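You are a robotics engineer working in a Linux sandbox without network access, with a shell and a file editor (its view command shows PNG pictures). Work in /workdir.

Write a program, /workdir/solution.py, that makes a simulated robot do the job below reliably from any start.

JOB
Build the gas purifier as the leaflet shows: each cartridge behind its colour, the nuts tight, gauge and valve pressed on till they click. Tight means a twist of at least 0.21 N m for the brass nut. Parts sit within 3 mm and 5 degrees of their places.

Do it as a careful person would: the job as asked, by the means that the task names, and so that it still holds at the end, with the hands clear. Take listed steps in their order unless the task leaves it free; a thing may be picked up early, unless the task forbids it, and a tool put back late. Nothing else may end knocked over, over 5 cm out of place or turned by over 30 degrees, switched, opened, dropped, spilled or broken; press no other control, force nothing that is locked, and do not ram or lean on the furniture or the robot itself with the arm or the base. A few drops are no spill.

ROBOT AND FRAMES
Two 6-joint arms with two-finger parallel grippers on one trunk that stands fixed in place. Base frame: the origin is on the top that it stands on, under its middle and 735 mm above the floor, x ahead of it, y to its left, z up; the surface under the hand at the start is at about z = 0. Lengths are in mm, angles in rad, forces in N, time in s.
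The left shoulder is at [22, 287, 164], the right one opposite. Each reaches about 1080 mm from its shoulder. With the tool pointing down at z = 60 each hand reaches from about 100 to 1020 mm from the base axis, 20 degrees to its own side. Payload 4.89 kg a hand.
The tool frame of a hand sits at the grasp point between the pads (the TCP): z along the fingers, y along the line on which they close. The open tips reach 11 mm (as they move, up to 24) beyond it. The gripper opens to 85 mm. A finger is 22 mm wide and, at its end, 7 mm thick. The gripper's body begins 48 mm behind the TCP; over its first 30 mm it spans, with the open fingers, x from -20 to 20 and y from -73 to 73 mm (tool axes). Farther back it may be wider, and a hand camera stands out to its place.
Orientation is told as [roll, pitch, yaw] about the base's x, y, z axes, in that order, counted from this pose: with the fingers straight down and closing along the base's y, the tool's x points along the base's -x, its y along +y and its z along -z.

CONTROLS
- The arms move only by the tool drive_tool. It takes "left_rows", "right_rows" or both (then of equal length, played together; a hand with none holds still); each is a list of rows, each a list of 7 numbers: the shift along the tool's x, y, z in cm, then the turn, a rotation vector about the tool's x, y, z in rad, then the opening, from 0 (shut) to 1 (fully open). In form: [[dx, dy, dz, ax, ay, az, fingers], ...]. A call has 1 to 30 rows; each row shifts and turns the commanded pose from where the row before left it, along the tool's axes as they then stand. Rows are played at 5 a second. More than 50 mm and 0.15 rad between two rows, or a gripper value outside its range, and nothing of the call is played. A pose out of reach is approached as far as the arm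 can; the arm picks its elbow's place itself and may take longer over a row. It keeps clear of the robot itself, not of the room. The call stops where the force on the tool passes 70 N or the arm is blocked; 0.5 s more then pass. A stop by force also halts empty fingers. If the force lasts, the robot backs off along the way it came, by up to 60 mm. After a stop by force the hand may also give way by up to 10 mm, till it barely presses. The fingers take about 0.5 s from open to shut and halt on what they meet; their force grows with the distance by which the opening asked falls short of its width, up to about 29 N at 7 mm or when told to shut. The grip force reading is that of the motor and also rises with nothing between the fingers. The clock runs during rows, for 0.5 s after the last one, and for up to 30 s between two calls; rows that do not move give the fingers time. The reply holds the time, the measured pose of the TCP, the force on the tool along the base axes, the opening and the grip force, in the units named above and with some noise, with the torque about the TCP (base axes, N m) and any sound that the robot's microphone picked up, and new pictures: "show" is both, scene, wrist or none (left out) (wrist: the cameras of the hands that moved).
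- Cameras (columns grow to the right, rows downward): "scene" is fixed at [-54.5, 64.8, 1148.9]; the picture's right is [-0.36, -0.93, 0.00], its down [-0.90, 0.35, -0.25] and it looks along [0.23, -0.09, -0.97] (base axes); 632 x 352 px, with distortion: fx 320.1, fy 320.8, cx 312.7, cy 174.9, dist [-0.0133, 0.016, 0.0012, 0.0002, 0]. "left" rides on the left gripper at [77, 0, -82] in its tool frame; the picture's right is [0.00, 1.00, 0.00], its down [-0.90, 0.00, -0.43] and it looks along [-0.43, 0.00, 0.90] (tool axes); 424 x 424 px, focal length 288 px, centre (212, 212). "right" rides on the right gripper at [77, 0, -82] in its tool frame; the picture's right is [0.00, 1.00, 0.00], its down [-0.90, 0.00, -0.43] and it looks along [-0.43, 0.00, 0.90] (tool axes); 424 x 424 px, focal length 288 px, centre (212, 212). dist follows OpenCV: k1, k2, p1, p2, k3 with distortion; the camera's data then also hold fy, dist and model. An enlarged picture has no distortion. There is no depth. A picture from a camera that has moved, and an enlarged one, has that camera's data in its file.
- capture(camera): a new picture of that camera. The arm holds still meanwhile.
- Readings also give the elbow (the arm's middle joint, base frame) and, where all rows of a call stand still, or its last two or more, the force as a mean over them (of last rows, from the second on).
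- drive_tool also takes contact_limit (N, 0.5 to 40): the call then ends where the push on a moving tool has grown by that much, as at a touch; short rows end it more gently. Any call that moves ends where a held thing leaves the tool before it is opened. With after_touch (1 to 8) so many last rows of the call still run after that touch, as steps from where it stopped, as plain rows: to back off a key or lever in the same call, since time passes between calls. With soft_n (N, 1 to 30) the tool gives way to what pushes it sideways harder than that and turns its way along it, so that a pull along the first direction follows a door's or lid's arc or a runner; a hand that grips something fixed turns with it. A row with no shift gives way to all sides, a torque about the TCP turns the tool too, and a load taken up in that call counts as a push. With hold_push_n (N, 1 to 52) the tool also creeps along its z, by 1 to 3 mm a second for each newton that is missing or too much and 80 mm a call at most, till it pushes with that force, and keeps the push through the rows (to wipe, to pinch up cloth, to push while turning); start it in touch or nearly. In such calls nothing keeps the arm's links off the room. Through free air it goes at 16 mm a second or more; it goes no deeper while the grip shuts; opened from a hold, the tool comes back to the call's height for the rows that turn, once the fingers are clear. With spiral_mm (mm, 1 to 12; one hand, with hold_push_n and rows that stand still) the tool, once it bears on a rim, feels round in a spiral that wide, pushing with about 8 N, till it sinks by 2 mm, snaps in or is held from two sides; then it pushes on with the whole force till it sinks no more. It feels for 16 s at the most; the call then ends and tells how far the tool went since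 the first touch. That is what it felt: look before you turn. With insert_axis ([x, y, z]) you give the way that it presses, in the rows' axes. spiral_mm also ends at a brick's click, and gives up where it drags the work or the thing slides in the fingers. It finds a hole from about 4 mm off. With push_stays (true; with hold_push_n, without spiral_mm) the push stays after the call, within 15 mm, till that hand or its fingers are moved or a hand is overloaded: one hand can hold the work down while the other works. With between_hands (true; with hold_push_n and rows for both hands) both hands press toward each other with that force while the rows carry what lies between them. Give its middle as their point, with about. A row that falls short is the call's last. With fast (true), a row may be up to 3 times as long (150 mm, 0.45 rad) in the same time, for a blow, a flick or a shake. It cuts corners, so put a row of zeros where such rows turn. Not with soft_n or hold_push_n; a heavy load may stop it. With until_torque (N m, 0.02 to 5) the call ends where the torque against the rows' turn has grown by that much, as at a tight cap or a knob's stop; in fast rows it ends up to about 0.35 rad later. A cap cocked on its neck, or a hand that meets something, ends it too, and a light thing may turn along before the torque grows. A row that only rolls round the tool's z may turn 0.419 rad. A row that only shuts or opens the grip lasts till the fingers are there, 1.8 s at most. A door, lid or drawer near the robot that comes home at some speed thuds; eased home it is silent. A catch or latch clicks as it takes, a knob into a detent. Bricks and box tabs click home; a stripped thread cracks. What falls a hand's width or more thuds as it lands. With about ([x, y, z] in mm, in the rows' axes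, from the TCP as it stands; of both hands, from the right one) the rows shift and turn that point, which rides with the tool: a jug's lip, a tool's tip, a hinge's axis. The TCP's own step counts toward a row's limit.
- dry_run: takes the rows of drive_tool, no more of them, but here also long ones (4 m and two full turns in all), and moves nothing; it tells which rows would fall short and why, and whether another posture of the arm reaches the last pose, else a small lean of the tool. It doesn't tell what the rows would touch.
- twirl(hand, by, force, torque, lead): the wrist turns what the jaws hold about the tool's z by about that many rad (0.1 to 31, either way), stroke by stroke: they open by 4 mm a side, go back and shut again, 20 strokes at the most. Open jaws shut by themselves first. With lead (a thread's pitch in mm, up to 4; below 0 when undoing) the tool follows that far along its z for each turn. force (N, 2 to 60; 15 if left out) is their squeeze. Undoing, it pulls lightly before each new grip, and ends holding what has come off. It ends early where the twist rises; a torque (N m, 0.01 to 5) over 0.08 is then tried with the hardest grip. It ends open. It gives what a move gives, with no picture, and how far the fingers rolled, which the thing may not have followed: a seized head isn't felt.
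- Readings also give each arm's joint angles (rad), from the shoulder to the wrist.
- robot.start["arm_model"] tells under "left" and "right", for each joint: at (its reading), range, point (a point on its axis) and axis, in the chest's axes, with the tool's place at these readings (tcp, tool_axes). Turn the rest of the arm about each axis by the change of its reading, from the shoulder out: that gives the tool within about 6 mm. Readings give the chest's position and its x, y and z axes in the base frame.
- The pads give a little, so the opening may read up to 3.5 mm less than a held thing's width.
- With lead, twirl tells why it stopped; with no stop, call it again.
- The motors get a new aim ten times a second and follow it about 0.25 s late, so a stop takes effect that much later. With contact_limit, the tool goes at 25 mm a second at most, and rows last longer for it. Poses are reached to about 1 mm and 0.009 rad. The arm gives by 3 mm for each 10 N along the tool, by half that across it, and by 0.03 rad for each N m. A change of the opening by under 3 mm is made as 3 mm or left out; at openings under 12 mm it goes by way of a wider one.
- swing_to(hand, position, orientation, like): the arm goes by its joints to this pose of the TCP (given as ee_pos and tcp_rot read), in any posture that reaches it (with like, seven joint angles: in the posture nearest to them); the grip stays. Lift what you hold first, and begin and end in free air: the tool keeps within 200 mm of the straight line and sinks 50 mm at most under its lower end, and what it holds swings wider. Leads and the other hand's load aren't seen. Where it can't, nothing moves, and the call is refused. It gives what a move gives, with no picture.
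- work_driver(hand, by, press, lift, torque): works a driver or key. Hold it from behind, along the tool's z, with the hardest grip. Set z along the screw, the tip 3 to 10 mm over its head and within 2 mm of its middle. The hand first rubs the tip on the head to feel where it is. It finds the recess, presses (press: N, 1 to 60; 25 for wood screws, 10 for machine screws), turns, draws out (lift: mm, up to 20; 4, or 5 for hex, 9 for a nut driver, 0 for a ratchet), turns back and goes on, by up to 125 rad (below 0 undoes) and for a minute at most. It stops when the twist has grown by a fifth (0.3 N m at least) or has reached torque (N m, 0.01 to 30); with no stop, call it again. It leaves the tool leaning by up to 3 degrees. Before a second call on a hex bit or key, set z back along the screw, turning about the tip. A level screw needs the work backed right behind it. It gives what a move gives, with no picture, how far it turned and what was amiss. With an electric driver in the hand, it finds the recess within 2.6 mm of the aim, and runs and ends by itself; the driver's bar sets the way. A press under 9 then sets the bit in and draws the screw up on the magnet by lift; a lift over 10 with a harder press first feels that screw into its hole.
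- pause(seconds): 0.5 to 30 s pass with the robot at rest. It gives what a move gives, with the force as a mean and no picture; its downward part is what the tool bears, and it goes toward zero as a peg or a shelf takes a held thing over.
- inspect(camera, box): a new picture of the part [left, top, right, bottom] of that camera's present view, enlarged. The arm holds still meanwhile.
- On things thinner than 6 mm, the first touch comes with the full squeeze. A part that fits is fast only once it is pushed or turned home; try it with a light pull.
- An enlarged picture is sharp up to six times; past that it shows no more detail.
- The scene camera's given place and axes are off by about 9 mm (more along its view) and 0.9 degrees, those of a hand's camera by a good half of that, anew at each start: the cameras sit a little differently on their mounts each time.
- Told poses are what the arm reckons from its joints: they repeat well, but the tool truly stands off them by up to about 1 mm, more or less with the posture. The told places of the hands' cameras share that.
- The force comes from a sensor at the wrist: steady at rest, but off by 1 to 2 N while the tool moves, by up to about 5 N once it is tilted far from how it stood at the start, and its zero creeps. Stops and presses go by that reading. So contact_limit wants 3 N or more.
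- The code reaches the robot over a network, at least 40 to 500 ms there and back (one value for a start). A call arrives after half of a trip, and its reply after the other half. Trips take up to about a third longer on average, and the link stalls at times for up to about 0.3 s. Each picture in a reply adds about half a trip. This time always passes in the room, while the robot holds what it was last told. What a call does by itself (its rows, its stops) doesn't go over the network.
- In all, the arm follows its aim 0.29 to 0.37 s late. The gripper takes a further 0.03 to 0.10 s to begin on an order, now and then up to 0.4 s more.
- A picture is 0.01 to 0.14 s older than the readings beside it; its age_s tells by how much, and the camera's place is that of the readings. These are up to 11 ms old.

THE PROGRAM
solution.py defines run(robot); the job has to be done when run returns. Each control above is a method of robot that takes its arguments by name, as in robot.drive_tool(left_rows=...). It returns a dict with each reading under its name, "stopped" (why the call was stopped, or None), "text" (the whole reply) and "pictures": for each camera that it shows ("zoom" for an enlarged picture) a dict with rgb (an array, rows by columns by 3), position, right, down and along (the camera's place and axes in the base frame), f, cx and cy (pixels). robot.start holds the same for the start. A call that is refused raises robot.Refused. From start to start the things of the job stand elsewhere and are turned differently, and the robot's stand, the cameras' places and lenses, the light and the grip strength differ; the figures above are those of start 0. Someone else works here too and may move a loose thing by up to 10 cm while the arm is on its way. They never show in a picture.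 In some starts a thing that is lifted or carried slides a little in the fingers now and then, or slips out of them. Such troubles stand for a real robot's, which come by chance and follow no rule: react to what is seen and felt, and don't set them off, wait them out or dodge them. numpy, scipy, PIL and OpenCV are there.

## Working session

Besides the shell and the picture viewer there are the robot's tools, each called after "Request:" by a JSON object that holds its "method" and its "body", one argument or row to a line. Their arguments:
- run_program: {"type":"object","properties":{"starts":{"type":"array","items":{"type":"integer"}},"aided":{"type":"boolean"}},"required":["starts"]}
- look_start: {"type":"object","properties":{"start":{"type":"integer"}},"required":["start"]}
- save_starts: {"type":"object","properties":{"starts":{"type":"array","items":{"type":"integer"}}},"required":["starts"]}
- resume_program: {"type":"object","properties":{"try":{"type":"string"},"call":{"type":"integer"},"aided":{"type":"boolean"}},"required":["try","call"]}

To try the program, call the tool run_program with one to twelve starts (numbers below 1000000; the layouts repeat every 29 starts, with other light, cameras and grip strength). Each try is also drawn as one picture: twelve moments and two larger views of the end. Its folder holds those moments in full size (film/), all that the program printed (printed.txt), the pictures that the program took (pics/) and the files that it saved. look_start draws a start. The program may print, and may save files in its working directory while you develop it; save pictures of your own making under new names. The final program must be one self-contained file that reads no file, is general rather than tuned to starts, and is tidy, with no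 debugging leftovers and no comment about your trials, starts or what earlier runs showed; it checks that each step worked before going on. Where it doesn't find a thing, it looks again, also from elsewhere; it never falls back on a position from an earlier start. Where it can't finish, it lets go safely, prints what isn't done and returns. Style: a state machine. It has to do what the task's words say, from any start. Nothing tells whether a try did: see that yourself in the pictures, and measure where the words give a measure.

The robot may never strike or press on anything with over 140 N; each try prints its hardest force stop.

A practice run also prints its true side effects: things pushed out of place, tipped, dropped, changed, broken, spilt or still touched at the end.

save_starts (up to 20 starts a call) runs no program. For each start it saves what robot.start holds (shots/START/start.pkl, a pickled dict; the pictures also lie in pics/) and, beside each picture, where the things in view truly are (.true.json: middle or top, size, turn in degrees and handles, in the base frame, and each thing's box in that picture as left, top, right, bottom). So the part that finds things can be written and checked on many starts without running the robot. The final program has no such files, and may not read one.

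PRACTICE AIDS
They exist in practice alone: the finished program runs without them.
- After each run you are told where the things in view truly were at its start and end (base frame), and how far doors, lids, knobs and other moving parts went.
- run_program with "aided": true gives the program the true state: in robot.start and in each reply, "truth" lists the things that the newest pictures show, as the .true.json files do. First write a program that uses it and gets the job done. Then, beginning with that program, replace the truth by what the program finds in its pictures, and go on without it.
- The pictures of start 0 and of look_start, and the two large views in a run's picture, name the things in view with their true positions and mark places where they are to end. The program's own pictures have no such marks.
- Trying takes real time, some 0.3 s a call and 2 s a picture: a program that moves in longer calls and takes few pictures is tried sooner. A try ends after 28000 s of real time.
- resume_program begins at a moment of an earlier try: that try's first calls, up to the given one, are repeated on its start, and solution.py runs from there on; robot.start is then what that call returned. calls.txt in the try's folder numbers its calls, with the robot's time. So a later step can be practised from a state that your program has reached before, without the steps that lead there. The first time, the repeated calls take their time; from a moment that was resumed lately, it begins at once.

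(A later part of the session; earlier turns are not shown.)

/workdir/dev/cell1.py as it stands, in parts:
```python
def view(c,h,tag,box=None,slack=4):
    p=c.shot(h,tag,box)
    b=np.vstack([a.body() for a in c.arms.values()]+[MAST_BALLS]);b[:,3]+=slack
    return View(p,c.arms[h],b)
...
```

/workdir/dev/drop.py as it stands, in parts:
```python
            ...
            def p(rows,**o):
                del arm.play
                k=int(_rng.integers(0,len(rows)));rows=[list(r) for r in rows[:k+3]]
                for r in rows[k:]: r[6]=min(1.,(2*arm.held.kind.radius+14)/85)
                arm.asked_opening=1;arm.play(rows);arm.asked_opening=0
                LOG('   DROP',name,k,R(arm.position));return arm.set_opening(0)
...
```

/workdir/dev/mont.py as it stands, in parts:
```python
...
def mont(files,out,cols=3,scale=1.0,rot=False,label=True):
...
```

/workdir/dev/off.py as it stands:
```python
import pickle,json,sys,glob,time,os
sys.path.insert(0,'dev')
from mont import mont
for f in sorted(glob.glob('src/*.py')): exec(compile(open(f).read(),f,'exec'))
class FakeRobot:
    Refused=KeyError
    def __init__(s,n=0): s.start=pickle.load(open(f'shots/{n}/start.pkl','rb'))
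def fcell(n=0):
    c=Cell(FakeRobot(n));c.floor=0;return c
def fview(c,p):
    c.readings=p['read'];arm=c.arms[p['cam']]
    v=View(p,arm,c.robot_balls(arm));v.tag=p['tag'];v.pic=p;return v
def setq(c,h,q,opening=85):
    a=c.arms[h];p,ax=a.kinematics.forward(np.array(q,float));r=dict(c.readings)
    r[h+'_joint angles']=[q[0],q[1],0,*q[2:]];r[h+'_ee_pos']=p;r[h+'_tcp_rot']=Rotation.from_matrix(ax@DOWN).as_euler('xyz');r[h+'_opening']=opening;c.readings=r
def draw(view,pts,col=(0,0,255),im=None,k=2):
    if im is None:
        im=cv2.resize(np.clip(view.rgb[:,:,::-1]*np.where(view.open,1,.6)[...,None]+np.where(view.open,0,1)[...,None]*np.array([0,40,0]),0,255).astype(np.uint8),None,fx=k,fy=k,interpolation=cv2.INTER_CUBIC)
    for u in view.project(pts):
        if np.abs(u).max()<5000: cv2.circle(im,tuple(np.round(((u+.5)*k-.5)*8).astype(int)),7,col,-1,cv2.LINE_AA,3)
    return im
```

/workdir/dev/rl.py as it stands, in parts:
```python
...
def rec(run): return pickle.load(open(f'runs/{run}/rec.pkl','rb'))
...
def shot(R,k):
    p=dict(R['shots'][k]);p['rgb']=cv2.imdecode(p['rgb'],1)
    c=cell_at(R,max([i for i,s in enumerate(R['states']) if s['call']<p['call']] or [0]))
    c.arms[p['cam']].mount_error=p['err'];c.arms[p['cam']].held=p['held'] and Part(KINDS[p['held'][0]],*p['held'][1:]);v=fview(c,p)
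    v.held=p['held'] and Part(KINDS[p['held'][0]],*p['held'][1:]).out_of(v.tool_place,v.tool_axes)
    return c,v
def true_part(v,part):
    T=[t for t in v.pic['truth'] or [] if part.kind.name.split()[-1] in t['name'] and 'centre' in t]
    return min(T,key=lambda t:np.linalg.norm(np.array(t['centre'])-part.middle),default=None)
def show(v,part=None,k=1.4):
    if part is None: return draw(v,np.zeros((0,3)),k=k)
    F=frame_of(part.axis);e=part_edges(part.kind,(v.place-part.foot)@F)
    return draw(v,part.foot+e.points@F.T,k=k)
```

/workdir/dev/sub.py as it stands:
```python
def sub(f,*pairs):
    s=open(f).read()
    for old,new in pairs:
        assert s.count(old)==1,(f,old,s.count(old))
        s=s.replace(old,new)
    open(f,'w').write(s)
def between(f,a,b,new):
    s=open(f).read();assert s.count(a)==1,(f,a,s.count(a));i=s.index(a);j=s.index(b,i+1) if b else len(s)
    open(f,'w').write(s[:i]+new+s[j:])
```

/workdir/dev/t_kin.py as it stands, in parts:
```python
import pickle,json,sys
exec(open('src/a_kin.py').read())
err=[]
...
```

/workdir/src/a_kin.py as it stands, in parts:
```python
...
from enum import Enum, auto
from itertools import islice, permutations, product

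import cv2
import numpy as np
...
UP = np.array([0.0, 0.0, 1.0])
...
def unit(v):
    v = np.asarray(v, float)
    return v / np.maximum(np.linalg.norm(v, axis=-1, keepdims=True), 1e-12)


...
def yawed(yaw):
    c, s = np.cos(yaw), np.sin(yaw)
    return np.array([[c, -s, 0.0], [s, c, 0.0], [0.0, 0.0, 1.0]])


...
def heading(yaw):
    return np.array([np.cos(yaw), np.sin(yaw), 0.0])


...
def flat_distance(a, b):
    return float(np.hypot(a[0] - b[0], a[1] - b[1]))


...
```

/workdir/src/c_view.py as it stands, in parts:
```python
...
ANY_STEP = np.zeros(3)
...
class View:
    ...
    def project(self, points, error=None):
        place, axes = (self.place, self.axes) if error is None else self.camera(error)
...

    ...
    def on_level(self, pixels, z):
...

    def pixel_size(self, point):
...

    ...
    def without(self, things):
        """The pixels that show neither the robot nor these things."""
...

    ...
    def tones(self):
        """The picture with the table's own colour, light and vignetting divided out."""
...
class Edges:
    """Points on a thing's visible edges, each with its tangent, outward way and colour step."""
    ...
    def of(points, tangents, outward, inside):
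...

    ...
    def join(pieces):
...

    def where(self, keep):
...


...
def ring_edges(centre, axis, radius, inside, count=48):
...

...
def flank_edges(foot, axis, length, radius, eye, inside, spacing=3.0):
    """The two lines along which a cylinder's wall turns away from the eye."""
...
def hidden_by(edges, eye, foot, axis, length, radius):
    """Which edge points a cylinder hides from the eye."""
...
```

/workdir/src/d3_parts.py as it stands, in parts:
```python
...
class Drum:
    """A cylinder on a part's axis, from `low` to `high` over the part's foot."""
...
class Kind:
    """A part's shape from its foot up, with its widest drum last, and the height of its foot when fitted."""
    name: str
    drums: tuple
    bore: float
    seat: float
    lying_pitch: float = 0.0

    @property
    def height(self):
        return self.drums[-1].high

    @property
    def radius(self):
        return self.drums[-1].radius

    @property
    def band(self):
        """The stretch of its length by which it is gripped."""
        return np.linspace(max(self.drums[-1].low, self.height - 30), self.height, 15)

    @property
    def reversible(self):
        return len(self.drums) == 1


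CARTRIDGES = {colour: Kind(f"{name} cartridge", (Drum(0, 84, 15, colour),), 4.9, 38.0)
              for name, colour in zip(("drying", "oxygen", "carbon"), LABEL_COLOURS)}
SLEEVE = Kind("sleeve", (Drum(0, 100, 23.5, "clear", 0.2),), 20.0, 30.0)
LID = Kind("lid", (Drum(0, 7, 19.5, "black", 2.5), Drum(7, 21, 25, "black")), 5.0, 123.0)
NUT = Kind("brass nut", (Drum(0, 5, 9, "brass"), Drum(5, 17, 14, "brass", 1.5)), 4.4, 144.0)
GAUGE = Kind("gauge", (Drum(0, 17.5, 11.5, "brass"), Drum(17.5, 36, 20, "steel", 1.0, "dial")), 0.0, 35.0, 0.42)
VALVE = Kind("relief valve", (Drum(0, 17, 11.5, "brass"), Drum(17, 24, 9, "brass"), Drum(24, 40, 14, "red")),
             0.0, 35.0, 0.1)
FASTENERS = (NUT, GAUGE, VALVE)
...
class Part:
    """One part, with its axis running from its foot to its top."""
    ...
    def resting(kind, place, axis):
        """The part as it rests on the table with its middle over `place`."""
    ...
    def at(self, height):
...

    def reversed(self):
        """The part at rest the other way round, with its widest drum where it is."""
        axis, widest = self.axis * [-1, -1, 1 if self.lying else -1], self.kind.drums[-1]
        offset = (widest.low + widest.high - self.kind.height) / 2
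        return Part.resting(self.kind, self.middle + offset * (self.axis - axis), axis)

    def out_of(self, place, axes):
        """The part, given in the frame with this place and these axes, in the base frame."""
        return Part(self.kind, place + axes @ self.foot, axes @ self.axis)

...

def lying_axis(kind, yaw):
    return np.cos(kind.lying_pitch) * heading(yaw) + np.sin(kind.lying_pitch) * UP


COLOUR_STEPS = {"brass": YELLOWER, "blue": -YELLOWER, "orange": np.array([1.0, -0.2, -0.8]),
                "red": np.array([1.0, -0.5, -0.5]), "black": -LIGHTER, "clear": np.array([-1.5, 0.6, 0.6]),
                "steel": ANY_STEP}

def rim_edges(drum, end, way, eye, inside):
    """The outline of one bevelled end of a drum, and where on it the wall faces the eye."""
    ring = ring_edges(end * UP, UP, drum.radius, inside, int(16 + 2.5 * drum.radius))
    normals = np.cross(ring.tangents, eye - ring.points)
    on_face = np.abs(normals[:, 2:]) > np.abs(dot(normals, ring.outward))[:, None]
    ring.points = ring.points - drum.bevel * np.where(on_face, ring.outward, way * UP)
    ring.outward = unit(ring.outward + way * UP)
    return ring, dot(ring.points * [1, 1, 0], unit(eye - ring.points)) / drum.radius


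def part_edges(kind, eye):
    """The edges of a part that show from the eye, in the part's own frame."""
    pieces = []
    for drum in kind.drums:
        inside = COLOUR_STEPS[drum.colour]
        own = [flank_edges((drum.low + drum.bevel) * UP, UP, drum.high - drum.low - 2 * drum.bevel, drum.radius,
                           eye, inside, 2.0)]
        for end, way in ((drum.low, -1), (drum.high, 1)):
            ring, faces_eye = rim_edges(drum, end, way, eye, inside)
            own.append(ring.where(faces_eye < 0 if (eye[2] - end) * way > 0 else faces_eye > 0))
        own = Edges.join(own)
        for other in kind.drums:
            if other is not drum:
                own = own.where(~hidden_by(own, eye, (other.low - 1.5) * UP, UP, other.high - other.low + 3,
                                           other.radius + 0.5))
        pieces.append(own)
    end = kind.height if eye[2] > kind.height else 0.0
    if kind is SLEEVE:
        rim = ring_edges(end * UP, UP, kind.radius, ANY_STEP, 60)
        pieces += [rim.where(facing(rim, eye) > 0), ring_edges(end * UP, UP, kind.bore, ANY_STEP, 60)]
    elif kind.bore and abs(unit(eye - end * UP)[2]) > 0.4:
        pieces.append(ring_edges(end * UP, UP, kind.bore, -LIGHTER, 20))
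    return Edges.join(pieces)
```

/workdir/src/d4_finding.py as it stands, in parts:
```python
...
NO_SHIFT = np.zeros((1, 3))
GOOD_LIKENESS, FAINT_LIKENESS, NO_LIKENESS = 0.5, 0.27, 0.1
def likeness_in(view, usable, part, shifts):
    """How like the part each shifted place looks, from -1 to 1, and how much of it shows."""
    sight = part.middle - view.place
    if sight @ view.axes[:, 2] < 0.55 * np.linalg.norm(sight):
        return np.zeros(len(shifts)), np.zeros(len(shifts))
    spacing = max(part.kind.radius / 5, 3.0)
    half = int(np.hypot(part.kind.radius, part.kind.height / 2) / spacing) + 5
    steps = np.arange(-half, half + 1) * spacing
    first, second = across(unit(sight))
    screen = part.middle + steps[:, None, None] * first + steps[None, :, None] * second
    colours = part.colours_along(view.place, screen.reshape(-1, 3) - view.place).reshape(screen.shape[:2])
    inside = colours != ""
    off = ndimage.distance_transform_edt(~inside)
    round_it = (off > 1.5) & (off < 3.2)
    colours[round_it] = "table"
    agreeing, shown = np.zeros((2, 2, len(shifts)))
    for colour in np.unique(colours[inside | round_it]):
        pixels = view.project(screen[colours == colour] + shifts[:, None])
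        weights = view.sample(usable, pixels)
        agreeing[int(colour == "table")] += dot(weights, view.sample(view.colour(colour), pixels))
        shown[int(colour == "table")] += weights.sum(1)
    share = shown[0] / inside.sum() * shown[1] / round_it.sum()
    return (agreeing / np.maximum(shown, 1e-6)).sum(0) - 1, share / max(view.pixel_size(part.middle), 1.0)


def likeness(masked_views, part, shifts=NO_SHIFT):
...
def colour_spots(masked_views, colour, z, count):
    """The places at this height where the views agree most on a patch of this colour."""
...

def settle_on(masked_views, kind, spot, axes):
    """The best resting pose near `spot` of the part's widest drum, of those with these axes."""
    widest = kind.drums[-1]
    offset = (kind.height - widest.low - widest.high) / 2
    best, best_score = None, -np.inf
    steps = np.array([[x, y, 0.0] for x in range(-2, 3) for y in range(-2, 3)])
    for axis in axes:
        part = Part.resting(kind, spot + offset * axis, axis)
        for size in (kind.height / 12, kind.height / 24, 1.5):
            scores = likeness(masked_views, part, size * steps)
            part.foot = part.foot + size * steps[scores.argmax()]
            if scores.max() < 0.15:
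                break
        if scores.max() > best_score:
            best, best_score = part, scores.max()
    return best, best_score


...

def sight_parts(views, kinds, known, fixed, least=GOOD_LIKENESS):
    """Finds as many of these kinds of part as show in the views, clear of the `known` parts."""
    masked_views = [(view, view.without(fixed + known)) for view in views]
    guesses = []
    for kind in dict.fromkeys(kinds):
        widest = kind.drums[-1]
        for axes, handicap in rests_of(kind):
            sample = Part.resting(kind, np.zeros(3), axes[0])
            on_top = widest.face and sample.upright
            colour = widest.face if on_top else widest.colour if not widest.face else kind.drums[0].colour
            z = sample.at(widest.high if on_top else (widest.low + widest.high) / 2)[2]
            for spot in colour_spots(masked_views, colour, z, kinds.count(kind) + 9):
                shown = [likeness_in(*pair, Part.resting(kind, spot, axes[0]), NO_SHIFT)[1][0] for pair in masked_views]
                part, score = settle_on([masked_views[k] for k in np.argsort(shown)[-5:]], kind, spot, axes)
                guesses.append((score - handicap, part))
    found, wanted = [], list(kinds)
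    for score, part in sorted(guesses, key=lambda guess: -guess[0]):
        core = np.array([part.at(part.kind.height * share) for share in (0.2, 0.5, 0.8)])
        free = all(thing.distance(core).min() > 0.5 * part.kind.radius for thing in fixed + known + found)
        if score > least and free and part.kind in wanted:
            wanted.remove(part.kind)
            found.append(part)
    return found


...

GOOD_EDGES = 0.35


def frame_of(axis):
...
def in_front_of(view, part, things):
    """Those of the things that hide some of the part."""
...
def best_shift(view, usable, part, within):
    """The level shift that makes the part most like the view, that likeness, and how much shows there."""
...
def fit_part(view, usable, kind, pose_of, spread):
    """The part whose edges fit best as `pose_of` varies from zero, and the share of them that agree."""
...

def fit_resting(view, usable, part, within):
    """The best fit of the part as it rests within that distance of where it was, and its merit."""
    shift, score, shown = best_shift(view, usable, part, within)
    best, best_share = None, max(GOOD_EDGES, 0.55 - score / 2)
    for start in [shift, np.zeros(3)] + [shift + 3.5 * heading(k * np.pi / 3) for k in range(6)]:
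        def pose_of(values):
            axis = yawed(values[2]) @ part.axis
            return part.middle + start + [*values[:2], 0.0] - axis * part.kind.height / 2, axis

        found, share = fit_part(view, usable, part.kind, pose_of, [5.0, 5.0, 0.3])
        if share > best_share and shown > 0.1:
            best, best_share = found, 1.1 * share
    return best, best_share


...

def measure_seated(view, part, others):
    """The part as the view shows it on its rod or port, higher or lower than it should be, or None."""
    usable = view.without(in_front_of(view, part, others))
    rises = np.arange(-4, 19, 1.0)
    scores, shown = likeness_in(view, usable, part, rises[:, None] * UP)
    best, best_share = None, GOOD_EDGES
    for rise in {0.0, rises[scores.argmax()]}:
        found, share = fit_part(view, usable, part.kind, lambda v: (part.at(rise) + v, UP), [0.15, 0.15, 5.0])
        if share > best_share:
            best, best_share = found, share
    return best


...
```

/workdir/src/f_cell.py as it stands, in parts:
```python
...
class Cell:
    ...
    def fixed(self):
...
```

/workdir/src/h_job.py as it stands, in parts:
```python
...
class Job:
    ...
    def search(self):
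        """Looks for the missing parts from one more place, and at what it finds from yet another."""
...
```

View /workdir/runs/031_start21/film.png

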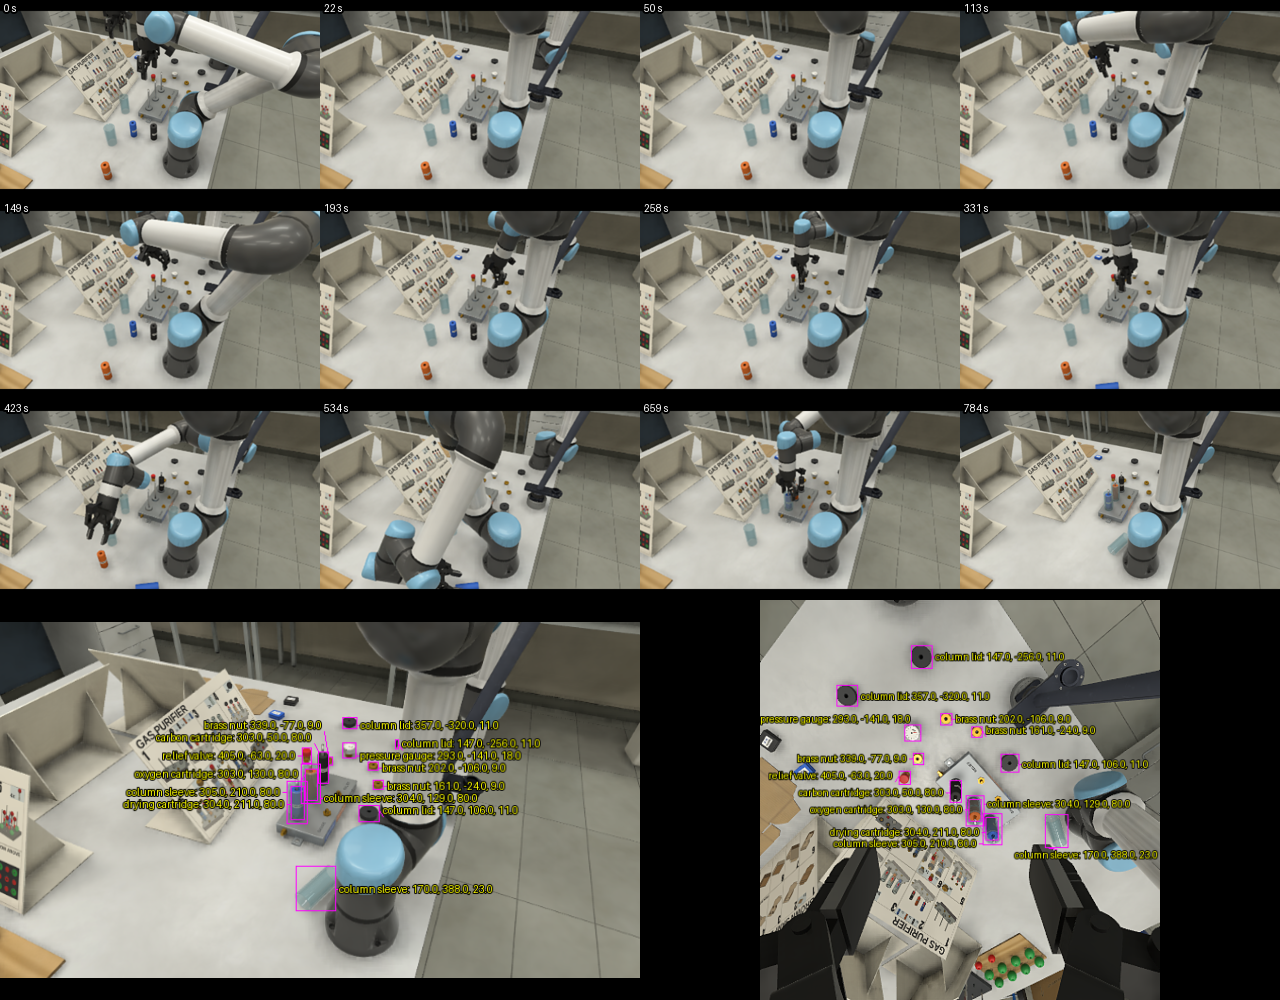

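```bash
cd /workdir && grep -n "lying_pitch\|lying_axis" src/*.py dev/*.py | cut -c1-160; cat > /tmp/p.py <<'EOF'
exec(open('dev/sub.py').read())
sub('src/d3_parts.py',
('''    """A part's shape from its foot up, with its widest drum last, and the height of its foot when fitted."""
''','''    """A part's shape from its foot up, with its widest drum last.

    `seat` is the height of its foot when fitted; `pitches` are the slopes of its axis at which it can lie."""
'''),
('    lying_pitch: float = 0.0\n','    pitches: tuple = (0.0,)\n'),
('4.4, 144.0)','4.4, 144.0, (0.0, 0.75))'),
('''GAUGE = Kind("gauge", (Drum(0, 17.5, 11.5, "brass"), Drum(17.5, 36, 20, "steel", 1.0, "dial")), 0.0, 35.0, 0.42)''',
'''GAUGE = Kind("gauge", (Drum(0, 17.5, 11.5, "brass"), Drum(17.5, 36, 20, "steel", 1.0, "dial")), 0.0, 35.0, (0.41,))'''),
('0.0, 35.0, 0.1)','0.0, 35.0, (0.1,))'),
('''def lying_axis(kind, yaw):
    return np.cos(kind.lying_pitch) * heading(yaw) + np.sin(kind.lying_pitch) * UP


''',''))
between('src/d3_parts.py','    def reversed(self):','    def out_of','')
sub('src/d3_parts.py',('''    @property
    def reversible(self):
        return len(self.drums) == 1
''','''    @property
    def marker(self):
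        """The drum by whose colour it is found when it is not upright: the widest that is not bare steel."""
        return next(drum for drum in self.drums[::-1] if drum.colour != "steel")
'''),
('''    def out_of(self, place, axes):''','''    @property
    def mark(self):
        return self.at((self.kind.marker.low + self.kind.marker.high) / 2)

    def out_of(self, place, axes):'''))
sub('src/d4_finding.py',
('''    colours[round_it] = "table"
''','''    colours[round_it] = "table"
    if not part.upright:
        inside &= ~np.isin(colours, ("steel", "dial"))
'''),
('''    share = shown[0] / inside.sum() *''','''    share = shown[0] / max(inside.sum(), 1) *'''))
between('src/d4_finding.py','def settle_on','def sight_parts','''def settle_on(masked_views, kind, spot, axis):
    """The part at rest with this axis where it is most like the views, near a `spot` of its colour; and how like."""
    part = Part.resting(kind, spot, axis)
    part.foot = part.foot + (spot - part.mark) * [1, 1, 0]
    steps = np.array([[x, y, 0.0] for x in range(-2, 3) for y in range(-2, 3)])
    for size in (kind.height / 12, kind.height / 24, 1.5):
        scores = likeness(masked_views, part, size * steps)
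        part.foot = part.foot + size * steps[scores.argmax()]
        if scores.max() < 0.15:
            break
    return part, scores.max()


def rests_of(kind):
    """The ways a part can rest: groups of axes, each with a handicap for being unusual."""
    both_ends_alike = len(kind.drums) == 1
    yaws = np.arange(0, np.pi if both_ends_alike else 2 * np.pi, np.pi / 8)
    unusual = 0.3 if kind is GAUGE else 0.1
    lying = [([np.cos(pitch) * heading(yaw) + np.sin(pitch) * UP for yaw in yaws], 0.0 if kind is VALVE else unusual)
             for pitch in kind.pitches]
    return [([UP], 0.0)] + lying + ([] if both_ends_alike else [([-UP], unusual)])


''')
between('src/d4_finding.py','        widest = kind.drums[-1]\n        for axes, handicap','    found, wanted = ','''        for axes, handicap in rests_of(kind):
            sample, face = Part.resting(kind, np.zeros(3), axes[0]), kind.drums[-1].face
            colour, z = (face, kind.height) if face and sample.upright else (kind.marker.colour, sample.mark[2])
            for spot in colour_spots(masked_views, colour, z, kinds.count(kind) + 9):
                shown = [likeness_in(*pair, Part.resting(kind, spot, axes[0]), NO_SHIFT)[1][0] for pair in masked_views]
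                best_views = [masked_views[k] for k in np.argsort(shown)[-5:]]
                part, score = max((settle_on(best_views, kind, spot, axis) for axis in axes), key=itemgetter(1))
                guesses.append((score - handicap, part))
''')
between('src/d4_finding.py','def fit_resting','def measure_seated','''def fit_resting(view, usable, part, within, more_starts=6):
    """The best fit of the part as it rests within that distance of where it was, or None; and its merit."""
    shift, score, shown = best_shift(view, usable, part, within)
    best, best_share = None, max(GOOD_EDGES, 0.55 - score / 2)
    for start in [shift, np.zeros(3)] + [shift + 3.5 * heading(k * np.pi / 3) for k in range(more_starts)]:
        def pose_of(values):
            axis = yawed(values[2]) @ part.axis
            return part.middle + start + [*values[:2], 0.0] - axis * part.kind.height / 2, axis

        found, share = fit_part(view, usable, part.kind, pose_of, [5.0, 5.0, 0.3])
        if share > best_share and shown > 0.1:
            best, best_share = found, 1.1 * share
    return best, best_share


def fit_any_rest(view, usable, guess, within):
    """The best fit near a guess, of all the ways that its kind of part can rest, or None; and its merit."""
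    fits = [(None, 0.0)]
    for axes, _ in rests_of(guess.kind):
        spot = view.on_level(view.project(guess.mark), Part.resting(guess.kind, guess.mark, axes[0]).mark[2])
        parts = [settle_on([(view, usable)], guess.kind, (spot + guess.mark) / 2, axis) for axis in axes]
        least = max(max(score for _, score in parts) - 0.2, NO_LIKENESS)
        rough = [fit_resting(view, usable, part, within, 0) for part, score in parts if score > least or len(axes) == 1]
        part = max(rough, key=itemgetter(1), default=fits[0])[0] or max(parts, key=itemgetter(1))[0]
        fits += rough + [fit_resting(view, usable, part, within)]
    return max((fit for fit in fits if fit[0]), key=itemgetter(1), default=fits[0])


def measure_resting(view, part, others, within):
    """The part as a close view shows it near where it was, perhaps resting in another way, or None."""
    usable = view.without(in_front_of(view, part, others))
    found, merit = fit_resting(view, usable, part, within)
    other, other_merit = fit_any_rest(view, usable, part, within) if merit < PLAIN_EDGES else (None, 0.0)
    return other if other_merit > 1.15 * merit else found


''')
sub('src/d4_finding.py',('GOOD_EDGES = 0.35\n','GOOD_EDGES, PLAIN_EDGES = 0.35, 0.8\n'))
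sub('src/a_kin.py',('from itertools import islice, permutations, product\n','from itertools import islice, permutations, product\nfrom operator import itemgetter\n'))
EOF
python3 /tmp/p.py; cat > dev/t_any.py <<'EOF'
exec(open('dev/rl.py').read())
import re
def tilt(p): return round(float(np.degrees(np.arccos(np.clip(p.axis[2],-1,1)))))
KN={'lid':LID,'nut':NUT,'gauge':GAUGE,'valve':VALVE,'sleeve':SLEEVE,**{k.name.split()[0]:k for k in CARTRIDGES.values()}}
odd=sys.argv[1]=='odd'
for run in sys.argv[2:]:
    R=rec(run);log=open(f'runs/{run}/log.txt').read().split('\n')
    for i,l in enumerate(log):
        m=re.match(r'\d+ t\d+ s(\d+) approach>GRASP cpu\d+ (\w+)\[([^\]]*)\](\[[^\]]*\])?',l)
        if not m: continue
        kind=KN[m[2]];foot=np.array(eval(m[3]));axis=unit(eval(m[4])) if m[4] else UP
        res=[]
        for k in(0,1):
            c,v=shot(R,int(m[1])+k);p=Part(kind,foot,axis);t=true_part(v,p)
            if t is None or odd!=(t['tilt']>5): continue
            oth=c.fixed()+[q for q in c.loose if flat_distance(q.middle,p.middle)>20];u=v.without(in_front_of(v,p,oth))
            t0=time.process_time();a=fit_resting(v,u,p,6);out=[]
            ro=rests_of;groups=ro(kind)
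            for g in groups:
                globals()['rests_of']=lambda k:[g];f,sh=fit_any_rest(v,u,p,6);globals()['rests_of']=ro
                ok=f is not None and abs(tilt(f)-t['tilt'])<12
                out.append(('*' if ok else '')+(f"{tilt(f)}:{sh:.2f}"+(f"({np.linalg.norm((f.middle-t['centre'])[:2]):.0f})" if ok else '') if f else '-'))
            res.append(f"now {a[1] if a[0] else 0:.2f} "+' '.join(out)+f' {time.process_time()-t0:.0f}s')
        if res: print(run[4:],m[1],m[2],t and t['tilt'],' | '.join(res),flush=True)
EOF
python3 dev/t_any.py odd 031_start{0,1,4,7,9,19,27} 028_start6 030_start18 2>&1 | awk '!(/start18/ && n++>1)'
```

```text
src/d3_parts.py:23:    lying_pitch: float = 0.0
src/d3_parts.py:132:def lying_axis(kind, yaw):
src/d3_parts.py:133:    return np.cos(kind.lying_pitch) * heading(yaw) + np.sin(kind.lying_pitch) * UP
src/d4_finding.py:78:    rests = [([UP], 0.0), ([lying_axis(kind, yaw) for yaw in yaws], 0.0 if kind is VALVE else 0.1)]
dev/t_plan.py:8:        if p.t.get('tilt'): c.loose[k]=Part.resting(p.kind,p.middle,lying_axis(p.kind,np.radians(p.t['yaw']+YO)))
start0 129 valve 84 now 0.75 - *84:0.75(1) - 2s | now 1.03 - *84:1.03(1) - 2s
start0 134 valve 180 now 0.80 0:0.58 - *180:0.80(1) 1s | now 0.84 - - *180:0.85(0) 2s
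start0 138 valve 84 now 0.57 - *84:0.83(1) 180:0.51 2s | now 0.66 - *84:1.07(1) - 3s
start1 116 nut 47 now 0.54 0:0.56 90:0.55 *47:1.02(0) 180:0.54 4s | now 0.45 0:0.46 90:0.53 *47:0.93(0) - 4s
start4 69 sleeve 90 now 0.52 - *90:0.42(1) 1s | now 0.52 - - 1s
start4 96 lid 90 now 0.91 0:0.41 *90:0.91(0) - 3s | now 0.96 - *90:0.96(1) - 3s
start7 125 valve 84 now 0.78 - *84:0.80(1) 180:0.45 1s | now 1.07 - *84:1.07(1) - 1s
start7 130 valve 180 now 0.80 0:0.58 - *180:0.80(1) 1s | now 0.76 - - *180:0.76(1) 2s
start7 134 valve 84 now 0.62 - *84:0.79(0) - 2s | now 0.80 - *84:1.02(0) - 3s
start9 52 oxygen 90 now 0.86 - *90:0.86(2) 1s | now 1.06 - *90:1.07(1) 1s
start9 56 oxygen 90 now 0.87 - *90:0.87(0) 1s | now 0.98 - *90:0.98(1) 1s
start19 104 nut 90 now 0.82 0:0.49 *90:0.84(1) 47:0.54 - 5s | now 0.96 0:0.39 *90:0.96(0) 47:0.52 180:0.45 5s
start27 50 carbon 90 now 0.97 - *90:0.97(0) 1s | now 1.07 - *90:1.07(0) 1s
start27 56 carbon 90 now 1.00 - *90:1.00(1) 1s | now 0.89 - *90:0.89(0) 1s
start27 66 oxygen 90 now 0.84 - *90:0.85(1) 1s | now 0.94 - *90:0.94(1) 1s
start27 126 nut 90 now 1.07 0:0.45 *90:1.08(0) 47:0.74 - 5s | now 0.81 0:0.43 *90:0.81(0) 47:0.53 180:0.49 5s
start27 130 nut 90 now 0.97 0:0.52 *90:0.97(1) 47:0.64 180:0.48 5s | now 0.72 0:0.39 *90:0.74(1) 47:0.69 180:0.43 6s
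start27 145 nut 180 now 0.71 0:0.72 90:0.47 47:0.54 *180:0.67(1) 5s | now 0.57 0:0.59 90:0.57 47:0.52 *180:0.70(0) 6s
start27 150 nut 180 now 0.73 0:0.50 90:0.55 47:0.61 *180:0.75(1) 5s | now 0.73 0:0.63 90:0.58 47:0.61 *180:0.73(1) 6s
start27 154 nut 90 now 1.08 0:0.42 *90:1.09(1) 47:0.67 - 6s | now 0.66 0:0.40 *90:0.71(2) 47:0.52 180:0.49 7s
start27 158 nut 90 now 0.60 0:0.46 *90:0.60(1) 47:0.45 - 6s | now 0.70 - *90:0.70(0) 47:0.51 - 6s
start27 187 valve 84 now 0.92 - *84:0.92(0) 180:0.48 3s | now 1.08 - *84:1.08(0) - 2s
start6 120 drying 90 now 0.79 - *90:0.74(1) 1s | now 0.90 - *90:0.90(0) 2s
start6 124 drying 180 now 0.80 0:0.79 - 2s | now 0.71 0:0.71 - 2s
start18 75 lid 180 now 0.47 0:0.52 - *180:0.67(0) 3s | now 0.45 0:0.45 90:0.49 *180:0.56(0) 4s
start18 85 lid 180 now 0.46 0:0.45 - *180:0.69(0) 3s | now 0.40 0:0.39 - *180:0.59(0) 4s
```

```bash
cd /workdir && (timeout 570 python3 dev/t_any.py up 028_start22 028_start24 030_start28 > /tmp/u1.txt & timeout 570 python3 dev/t_any.py up 028_start13 030_start16 031_start20 031_start3 > /tmp/u2.txt; wait); cat /tmp/u1.txt /tmp/u2.txt | python3 -c "
import sys,re,collections
D=collections.defaultdict(list)
for l in sys.stdin:
    w=l.split()
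    for k,part in enumerate(l.split('|')):
        now=float(re.search(r'now (\S+)',part)[1]);alt=[float(x) for x in re.findall(r' \d+:(\d\.\d+)',part)]
        D[w[2],k].append((round(max(alt,default=0)/max(now,.01),2),w[0],w[1],part[part.index('now'):].strip()))
for k in sorted(D): print(k,len(D[k]),'min now',min(x[3][4:8] for x in D[k]));[print('    ',x) for x in sorted(D[k])[::-1][:2] if x[0]>.7]
"
```

```text
('carbon', 0) 7 min now 0.89
('carbon', 1) 7 min now 0.78
('drying', 0) 7 min now 0.67
('drying', 1) 7 min now 0.72
('gauge', 0) 6 min now 0.53
('gauge', 1) 6 min now 0.74
('lid', 0) 20 min now 0.82
('lid', 1) 20 min now 0.66
('nut', 0) 31 min now 0.63
     (1.06, 'start22', '93', 'now 0.63 *0:0.63(1) 90:0.46 47:0.58 180:0.67 6s')
     (1.03, 'start24', '98', 'now 0.71 *0:0.69(1) 90:0.43 47:0.58 180:0.73 5s')
('nut', 1) 31 min now 0.56
     (1.13, 'start28', '103', 'now 0.60 *0:0.61(1) 90:0.52 47:0.68 180:0.39 6s')
     (1.02, 'start28', '93', 'now 0.60 *0:0.59(0) 90:0.56 47:0.61 180:0.45 5s')
('oxygen', 0) 9 min now 0.76
('oxygen', 1) 9 min now 0.76
('sleeve', 0) 24 min now 0.52
('sleeve', 1) 24 min now 0.47
('valve', 0) 8 min now 0.63
('valve', 1) 8 min now 0.77
```

```bash
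cd /workdir && cat > /tmp/q.py <<'EOF'
exec(open('dev/rl.py').read())
ims=[]
for run,k in(('030_start28',104),('030_start28',94),('028_start22',94),('031_start27',146),('031_start27',151),('031_start27',131)):
    c,v=shot(rec(run),k);t=min([t for t in v.pic['truth'] if 'nut' in t['name']],key=lambda t:np.linalg.norm(v.project(np.array(t['centre']))-v.size/2))
    p=Part.resting(NUT,np.array(t['centre']),UP if t['tilt']<5 else -UP)
    f,sh=fit_resting(v,v.without([]),p,6) if t['tilt']!=90 else fit_any_rest(v,v.without([]),p,6)
    im=show(v,f,1.4);print(v.size,round(v.focal),round(sh,2),round(v.pixel_size(p.middle),3));ims.append(im[100:500,100:500])
mont(ims,'v/a.png',3)
EOF
python3 /tmp/q.py
```

```text
[424 424] 1152 0.59 0.137
[424 424] 1130 0.59 0.139
[424 424] 1152 0.64 0.138
[424 424] 1130 0.7 0.13
[424 424] 1130 0.74 0.133
[424 424] 1130 0.74 0.133
```

View /workdir/v/a.png

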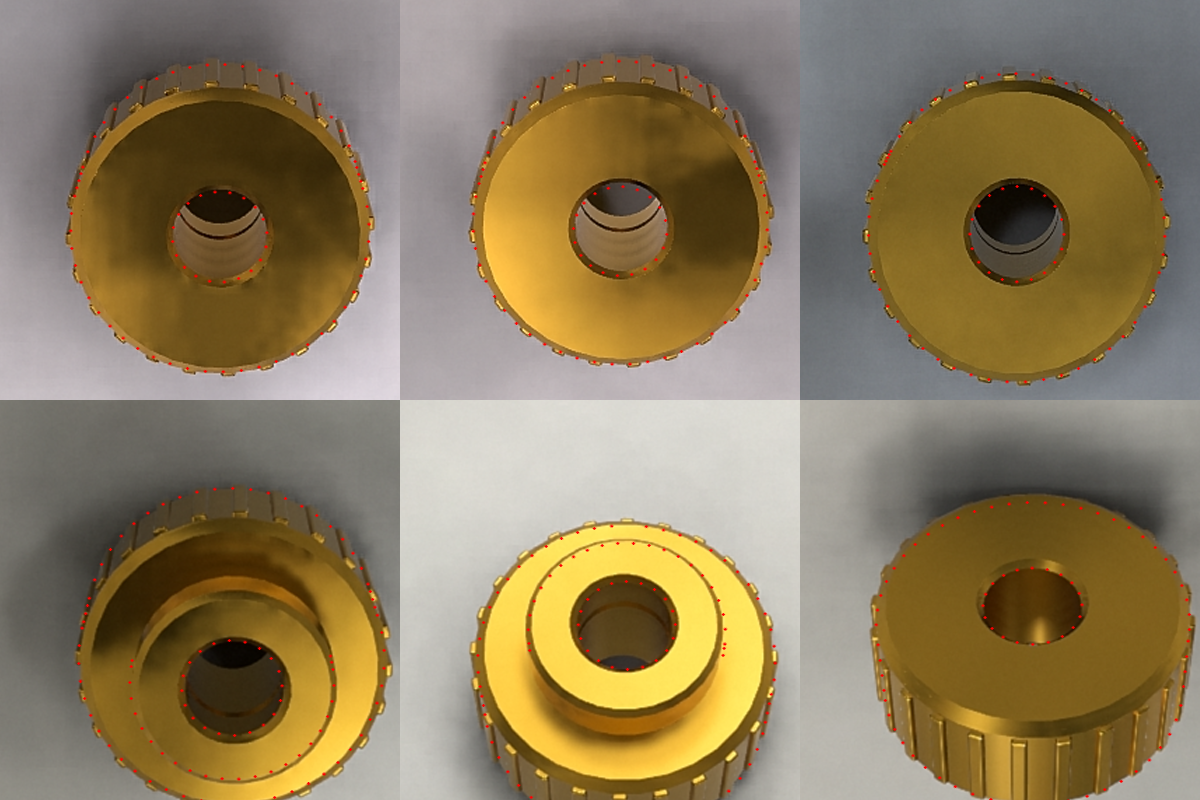

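```bash
cd /workdir && cat > /tmp/p.py <<'EOF'
exec(open('dev/sub.py').read())
sub('src/d3_parts.py',
('''            own.append(ring.where(faces_eye < 0 if (eye[2] - end) * way > 0 else faces_eye > 0))
''','''            face_shows = (eye[2] - end) * way > 0
            own.append(ring.where(faces_eye < 0 if face_shows else faces_eye > 0))
            if face_shows and kind is NUT and end in (0, kind.height):
                own.append(ring_edges(end * UP, UP, drum.radius - BRASS_BEVEL, ANY_STEP, int(3 * drum.radius)))
'''),
('''def rim_edges(''','''BRASS_BEVEL = 1.0


def rim_edges('''))
EOF
python3 /tmp/p.py; cat > /tmp/q2.py <<'EOF'
exec(open('dev/rl.py').read())
L=[]
for run,k in(('030_start28',104),('030_start28',94),('028_start22',94),('031_start27',146),('031_start27',151),('031_start27',131)):
    c,v=shot(rec(run),k);t=min([t for t in v.pic['truth'] if 'nut' in t['name']],key=lambda t:np.linalg.norm(v.project(np.array(t['centre']))-v.size/2))
    p=Part.resting(NUT,np.array(t['centre']),UP if t['tilt']<5 else -UP)
    f,sh=fit_resting(v,v.without([]),p,6) if t['tilt']!=90 else fit_any_rest(v,v.without([]),p,6)
    # radial profile of edge strength on the facing end
    F=frame_of(f.axis);end=17 if (v.place-f.foot)@f.axis>17 else 0;a=np.arange(120)*np.pi/60;rs=np.arange(3.5,15,.1)
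    P=f.at(end)+rs[:,None,None]*(np.cos(a)[:,None]*F[:,0]+np.sin(a)[:,None]*F[:,1]);T=v.sample(v.tones(),v.project(P))
    g=np.sqrt(np.linalg.norm(T[2:]-T[:-2],axis=-1)).mean(1);pk=[(round(rs[i+1],1),round(float(g[i]),2)) for i in range(1,len(g)-1) if g[i]>g[i-1] and g[i]>=g[i+1] and g[i]>.15]
    print(t['tilt'],round(sh,2),[(float(a),b) for a,b in pk])
EOF
python3 /tmp/q2.py
```

```text
0 0.58 [(4.5, 0.31), (5.0, 0.26), (13.0, 0.43), (13.9, 0.31), (14.2, 0.31)]
0 0.63 [(4.4, 0.36), (5.0, 0.48), (13.0, 0.48), (14.1, 0.33), (14.7, 0.2)]
0 0.57 [(4.4, 0.42), (5.0, 0.59), (13.0, 0.36), (14.1, 0.42)]
180 0.67 [(4.7, 0.35), (5.2, 0.34), (8.1, 0.22), (8.8, 0.34), (9.1, 0.35), (10.1, 0.19), (11.0, 0.21), (11.4, 0.25), (12.3, 0.19), (12.6, 0.19), (12.9, 0.2), (13.6, 0.2), (14.0, 0.2)]
180 0.72 [(4.7, 0.47), (5.1, 0.4), (8.2, 0.38), (8.7, 0.49), (9.1, 0.32), (11.1, 0.27), (12.4, 0.19), (13.2, 0.19), (13.9, 0.19), (14.6, 0.24)]
90 0.75 [(3.9, 0.23), (5.0, 0.35), (13.0, 0.31), (13.9, 0.2), (14.6, 0.24)]
```

```bash
cd /workdir && cat > /tmp/q3.py <<'EOF'
exec(open('dev/rl.py').read())
L=[]
for run,ks in(('030_start28',(104,94,103)),('028_start22',(94,93)),('028_start24',(98,99)),('031_start27',(145,146,150,151,131,155,159,127)),('031_start1',(116,117))):
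  R=rec(run)
  for k in ks:
    c,v=shot(R,k);t=min([t for t in v.pic['truth'] if 'nut' in t['name']],key=lambda t:np.linalg.norm(v.project(np.array(t['centre']))-[212,v.size[1]/2+(0 if v.focal>300 else 30)]))
    L.append((v,t))
def make(bevel,rad,crease,bore,step,collar,inner):
    kind=Kind("brass nut",(Drum(0,5,9,"brass",collar),Drum(5,17,rad,"brass",bevel)),4.4,144.0,(0.,.75))
    def pe(k,eye):
        pieces=[]
        for drum in k.drums:
            inside=COLOUR_STEPS[drum.colour]
            own=[flank_edges((drum.low+drum.bevel)*UP,UP,drum.high-drum.low-2*drum.bevel,drum.radius,eye,inside,2.0)]
            for end,way in((drum.low,-1),(drum.high,1)):
                ring,fe=rim_edges(drum,end,way,eye,inside);fs=(eye[2]-end)*way>0
                own.append(ring.where(fe<0 if fs else fe>0))
                if crease and fs and end in(0,17): own.append(ring_edges(end*UP,UP,drum.radius-(1. if end else .8),ANY_STEP,int(crease*drum.radius)))
            own=Edges.join(own)
            for o in k.drums:
                if o is not drum:
                    own=own.where(~hidden_by(own,eye,(o.low-1.5)*UP,UP,o.high-o.low+3,o.radius+.5))
                    if inner and o.radius>drum.radius:
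                        back=hidden_by(Edges.of(own.points+40*unit(own.points-eye),UP,UP,UP),eye,o.low*UP,UP,o.high-o.low,o.radius)
                        if inner==1: own.inside=np.where(back[:,None],0.,own.inside)
                        else: own=own.where(~back|~own.inside.any(1))
            pieces.append(own)
        end=k.height if eye[2]>k.height else 0.
        if abs(unit(eye-end*UP)[2])>.4: pieces.append(ring_edges(end*UP,UP,bore,step,20))
        return Edges.join(pieces)
    return kind,pe
for args in eval(sys.argv[1]):
    kind,part_edges=make(*args);out=[];ro=rests_of
    for v,t in L:
        ms=[]
        for g in ro(kind):
            rests_of=lambda k:[g];GOOD_EDGES=.2;ms.append(fit_any_rest(v,v.without([]),Part.resting(kind,np.array(t['centre']),UP),6)[1]);rests_of=ro
        i={0:0,90:1,47:2,180:3}[t['tilt']];out.append(f"{t['tilt']}{'z' if v.focal>300 else ''}:{ms[i]:.2f}/{ms[i]/max(ms[:i]+ms[i+1:]):.2f}")
    print(args[:4],args[5:],' '.join(out),flush=True)
EOF
(python3 /tmp/q3.py "[(1.5,14,0,4.4,-LIGHTER,1.,0),(1.0,14,3,5.0,ANY_STEP,.8,1),(1.0,14,3,5.0,ANY_STEP,.8,2)]" & python3 /tmp/q3.py "[(1.5,14,0,5.0,ANY_STEP,1.,1),(1.0,14.1,6,5.0,ANY_STEP,.8,1),(1.5,14,3,5.0,ANY_STEP,.8,2)]"; wait)
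```

```text
(1.5, 14, 0, 5.0) (1.0, 1) 0z:0.71/1.07 0z:0.67/0.98 0:0.89/1.00 0z:0.81/1.31 0:0.71/1.05 0:0.72/0.96 0z:0.72/1.18 180:0.73/1.17 180z:0.81/1.36 180:0.70/1.14 180z:0.92/1.54 90z:0.79/1.22 90z:0.67/1.30 90z:0.70/1.35 90z:0.79/1.35 47:0.95/1.59 47z:0.81/1.58
(1.5, 14, 0, 4.4) (1.0, 0) 0z:0.59/0.88 0z:0.59/0.90 0:0.82/1.11 0z:0.64/0.99 0:0.64/0.94 0:0.72/0.98 0z:0.67/1.11 180:0.67/0.94 180z:0.70/1.24 180:0.73/1.20 180z:0.74/1.13 90z:0.76/1.18 90z:0.71/1.36 90z:0.70/1.47 90z:0.81/1.53 47:1.02/1.87 47z:0.93/1.89
(1.0, 14.1, 6, 5.0) (0.8, 1) 0z:0.73/1.28 0z:0.87/1.43 0:0.59/0.84 0z:0.71/1.25 0:0.91/1.49 0:0.65/1.08 0z:0.88/1.45 180:0.66/0.96 180z:0.82/1.30 180:0.56/0.90 180z:1.07/1.73 90z:0.89/1.63 90z:0.96/1.75 90z:0.81/1.49 90z:0.87/1.51 47:0.77/1.41 47z:0.91/1.57
(1.0, 14, 3, 5.0) (0.8, 1) 0z:0.65/1.14 0z:0.81/1.38 0:0.69/0.88 0z:0.77/1.36 0:0.87/1.47 0:0.67/1.07 0z:0.80/1.44 180:0.77/1.29 180z:0.87/1.46 180:0.58/1.00 180z:1.03/1.71 90z:0.88/1.52 90z:0.89/1.65 90z:0.78/1.59 90z:0.84/1.56 47:0.86/1.65 47z:0.92/1.56
(1.5, 14, 3, 5.0) (0.8, 2) 0z:0.57/0.94 0z:0.76/1.28 0:0.62/0.72 0z:0.72/1.28 0:0.89/1.33 0:0.69/0.91 0z:0.80/1.35 180:0.72/1.14 180z:0.77/1.22 180:0.83/1.27 180z:0.92/1.30 90z:0.81/1.44 90z:0.77/1.33 90z:0.76/1.45 90z:0.78/1.32 47:0.90/1.65 47z:0.76/1.46
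(1.0, 14, 3, 5.0) (0.8, 2) 0z:0.65/1.14 0z:0.81/1.38 0:0.69/0.81 0z:0.77/1.36 0:0.87/1.29 0:0.67/0.86 0z:0.80/1.44 180:0.70/1.17 180z:0.86/1.45 180:0.67/1.12 180z:1.02/1.68 90z:0.88/1.52 90z:0.85/1.55 90z:0.78/1.59 90z:0.83/1.39 47:0.86/1.51 47z:0.92/1.74
```

```bash
cd /workdir && (python3 /tmp/q3.py "[(1.0,14,6,5.0,ANY_STEP,.8,0),(1.0,14,6,5.0,ANY_STEP,1.,0)]" & python3 /tmp/q3.py "[(1.0,14,6,5.0,ANY_STEP,1.,1),(0.8,14,6,5.0,ANY_STEP,.8,0)]"; wait)
```

```text
(1.0, 14, 6, 5.0) (1.0, 1) 0z:0.66/1.16 0z:0.81/1.37 0:0.57/0.79 0z:0.78/1.31 0:0.94/1.51 0:0.71/1.22 0z:0.85/1.40 180:0.71/1.02 180z:0.84/1.34 180:0.61/0.92 180z:1.05/1.61 90z:0.84/1.59 90z:0.92/1.78 90z:0.80/1.52 90z:0.88/1.44 47:0.86/1.56 47z:0.90/1.59
(1.0, 14, 6, 5.0) (0.8, 0) 0z:0.66/1.18 0z:0.81/1.38 0:0.57/0.89 0z:0.78/1.26 0:0.94/1.50 0:0.71/1.19 0z:0.85/1.45 180:0.61/0.88 180z:0.74/1.18 180:0.58/0.89 180z:0.99/1.51 90z:0.84/1.59 90z:0.88/1.70 90z:0.80/1.52 90z:0.81/1.43 47:0.86/1.60 47z:0.90/1.63
(0.8, 14, 6, 5.0) (0.8, 0) 0z:0.67/1.20 0z:0.82/1.40 0:0.57/0.90 0z:0.79/1.35 0:0.93/1.44 0:0.68/1.19 0z:0.86/1.33 180:0.59/0.84 180z:0.74/1.18 180:0.56/0.86 180z:1.01/1.60 90z:0.83/1.62 90z:0.90/1.80 90z:0.81/1.56 90z:0.85/1.42 47:0.83/1.51 47z:0.88/1.47
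(1.0, 14, 6, 5.0) (1.0, 0) 0z:0.66/1.16 0z:0.81/1.37 0:0.57/0.89 0z:0.78/1.31 0:0.94/1.51 0:0.71/1.22 0z:0.85/1.40 180:0.60/0.87 180z:0.75/1.19 180:0.69/1.05 180z:0.99/1.53 90z:0.84/1.59 90z:0.89/1.71 90z:0.80/1.52 90z:0.84/1.48 47:0.86/1.56 47z:0.90/1.57
```

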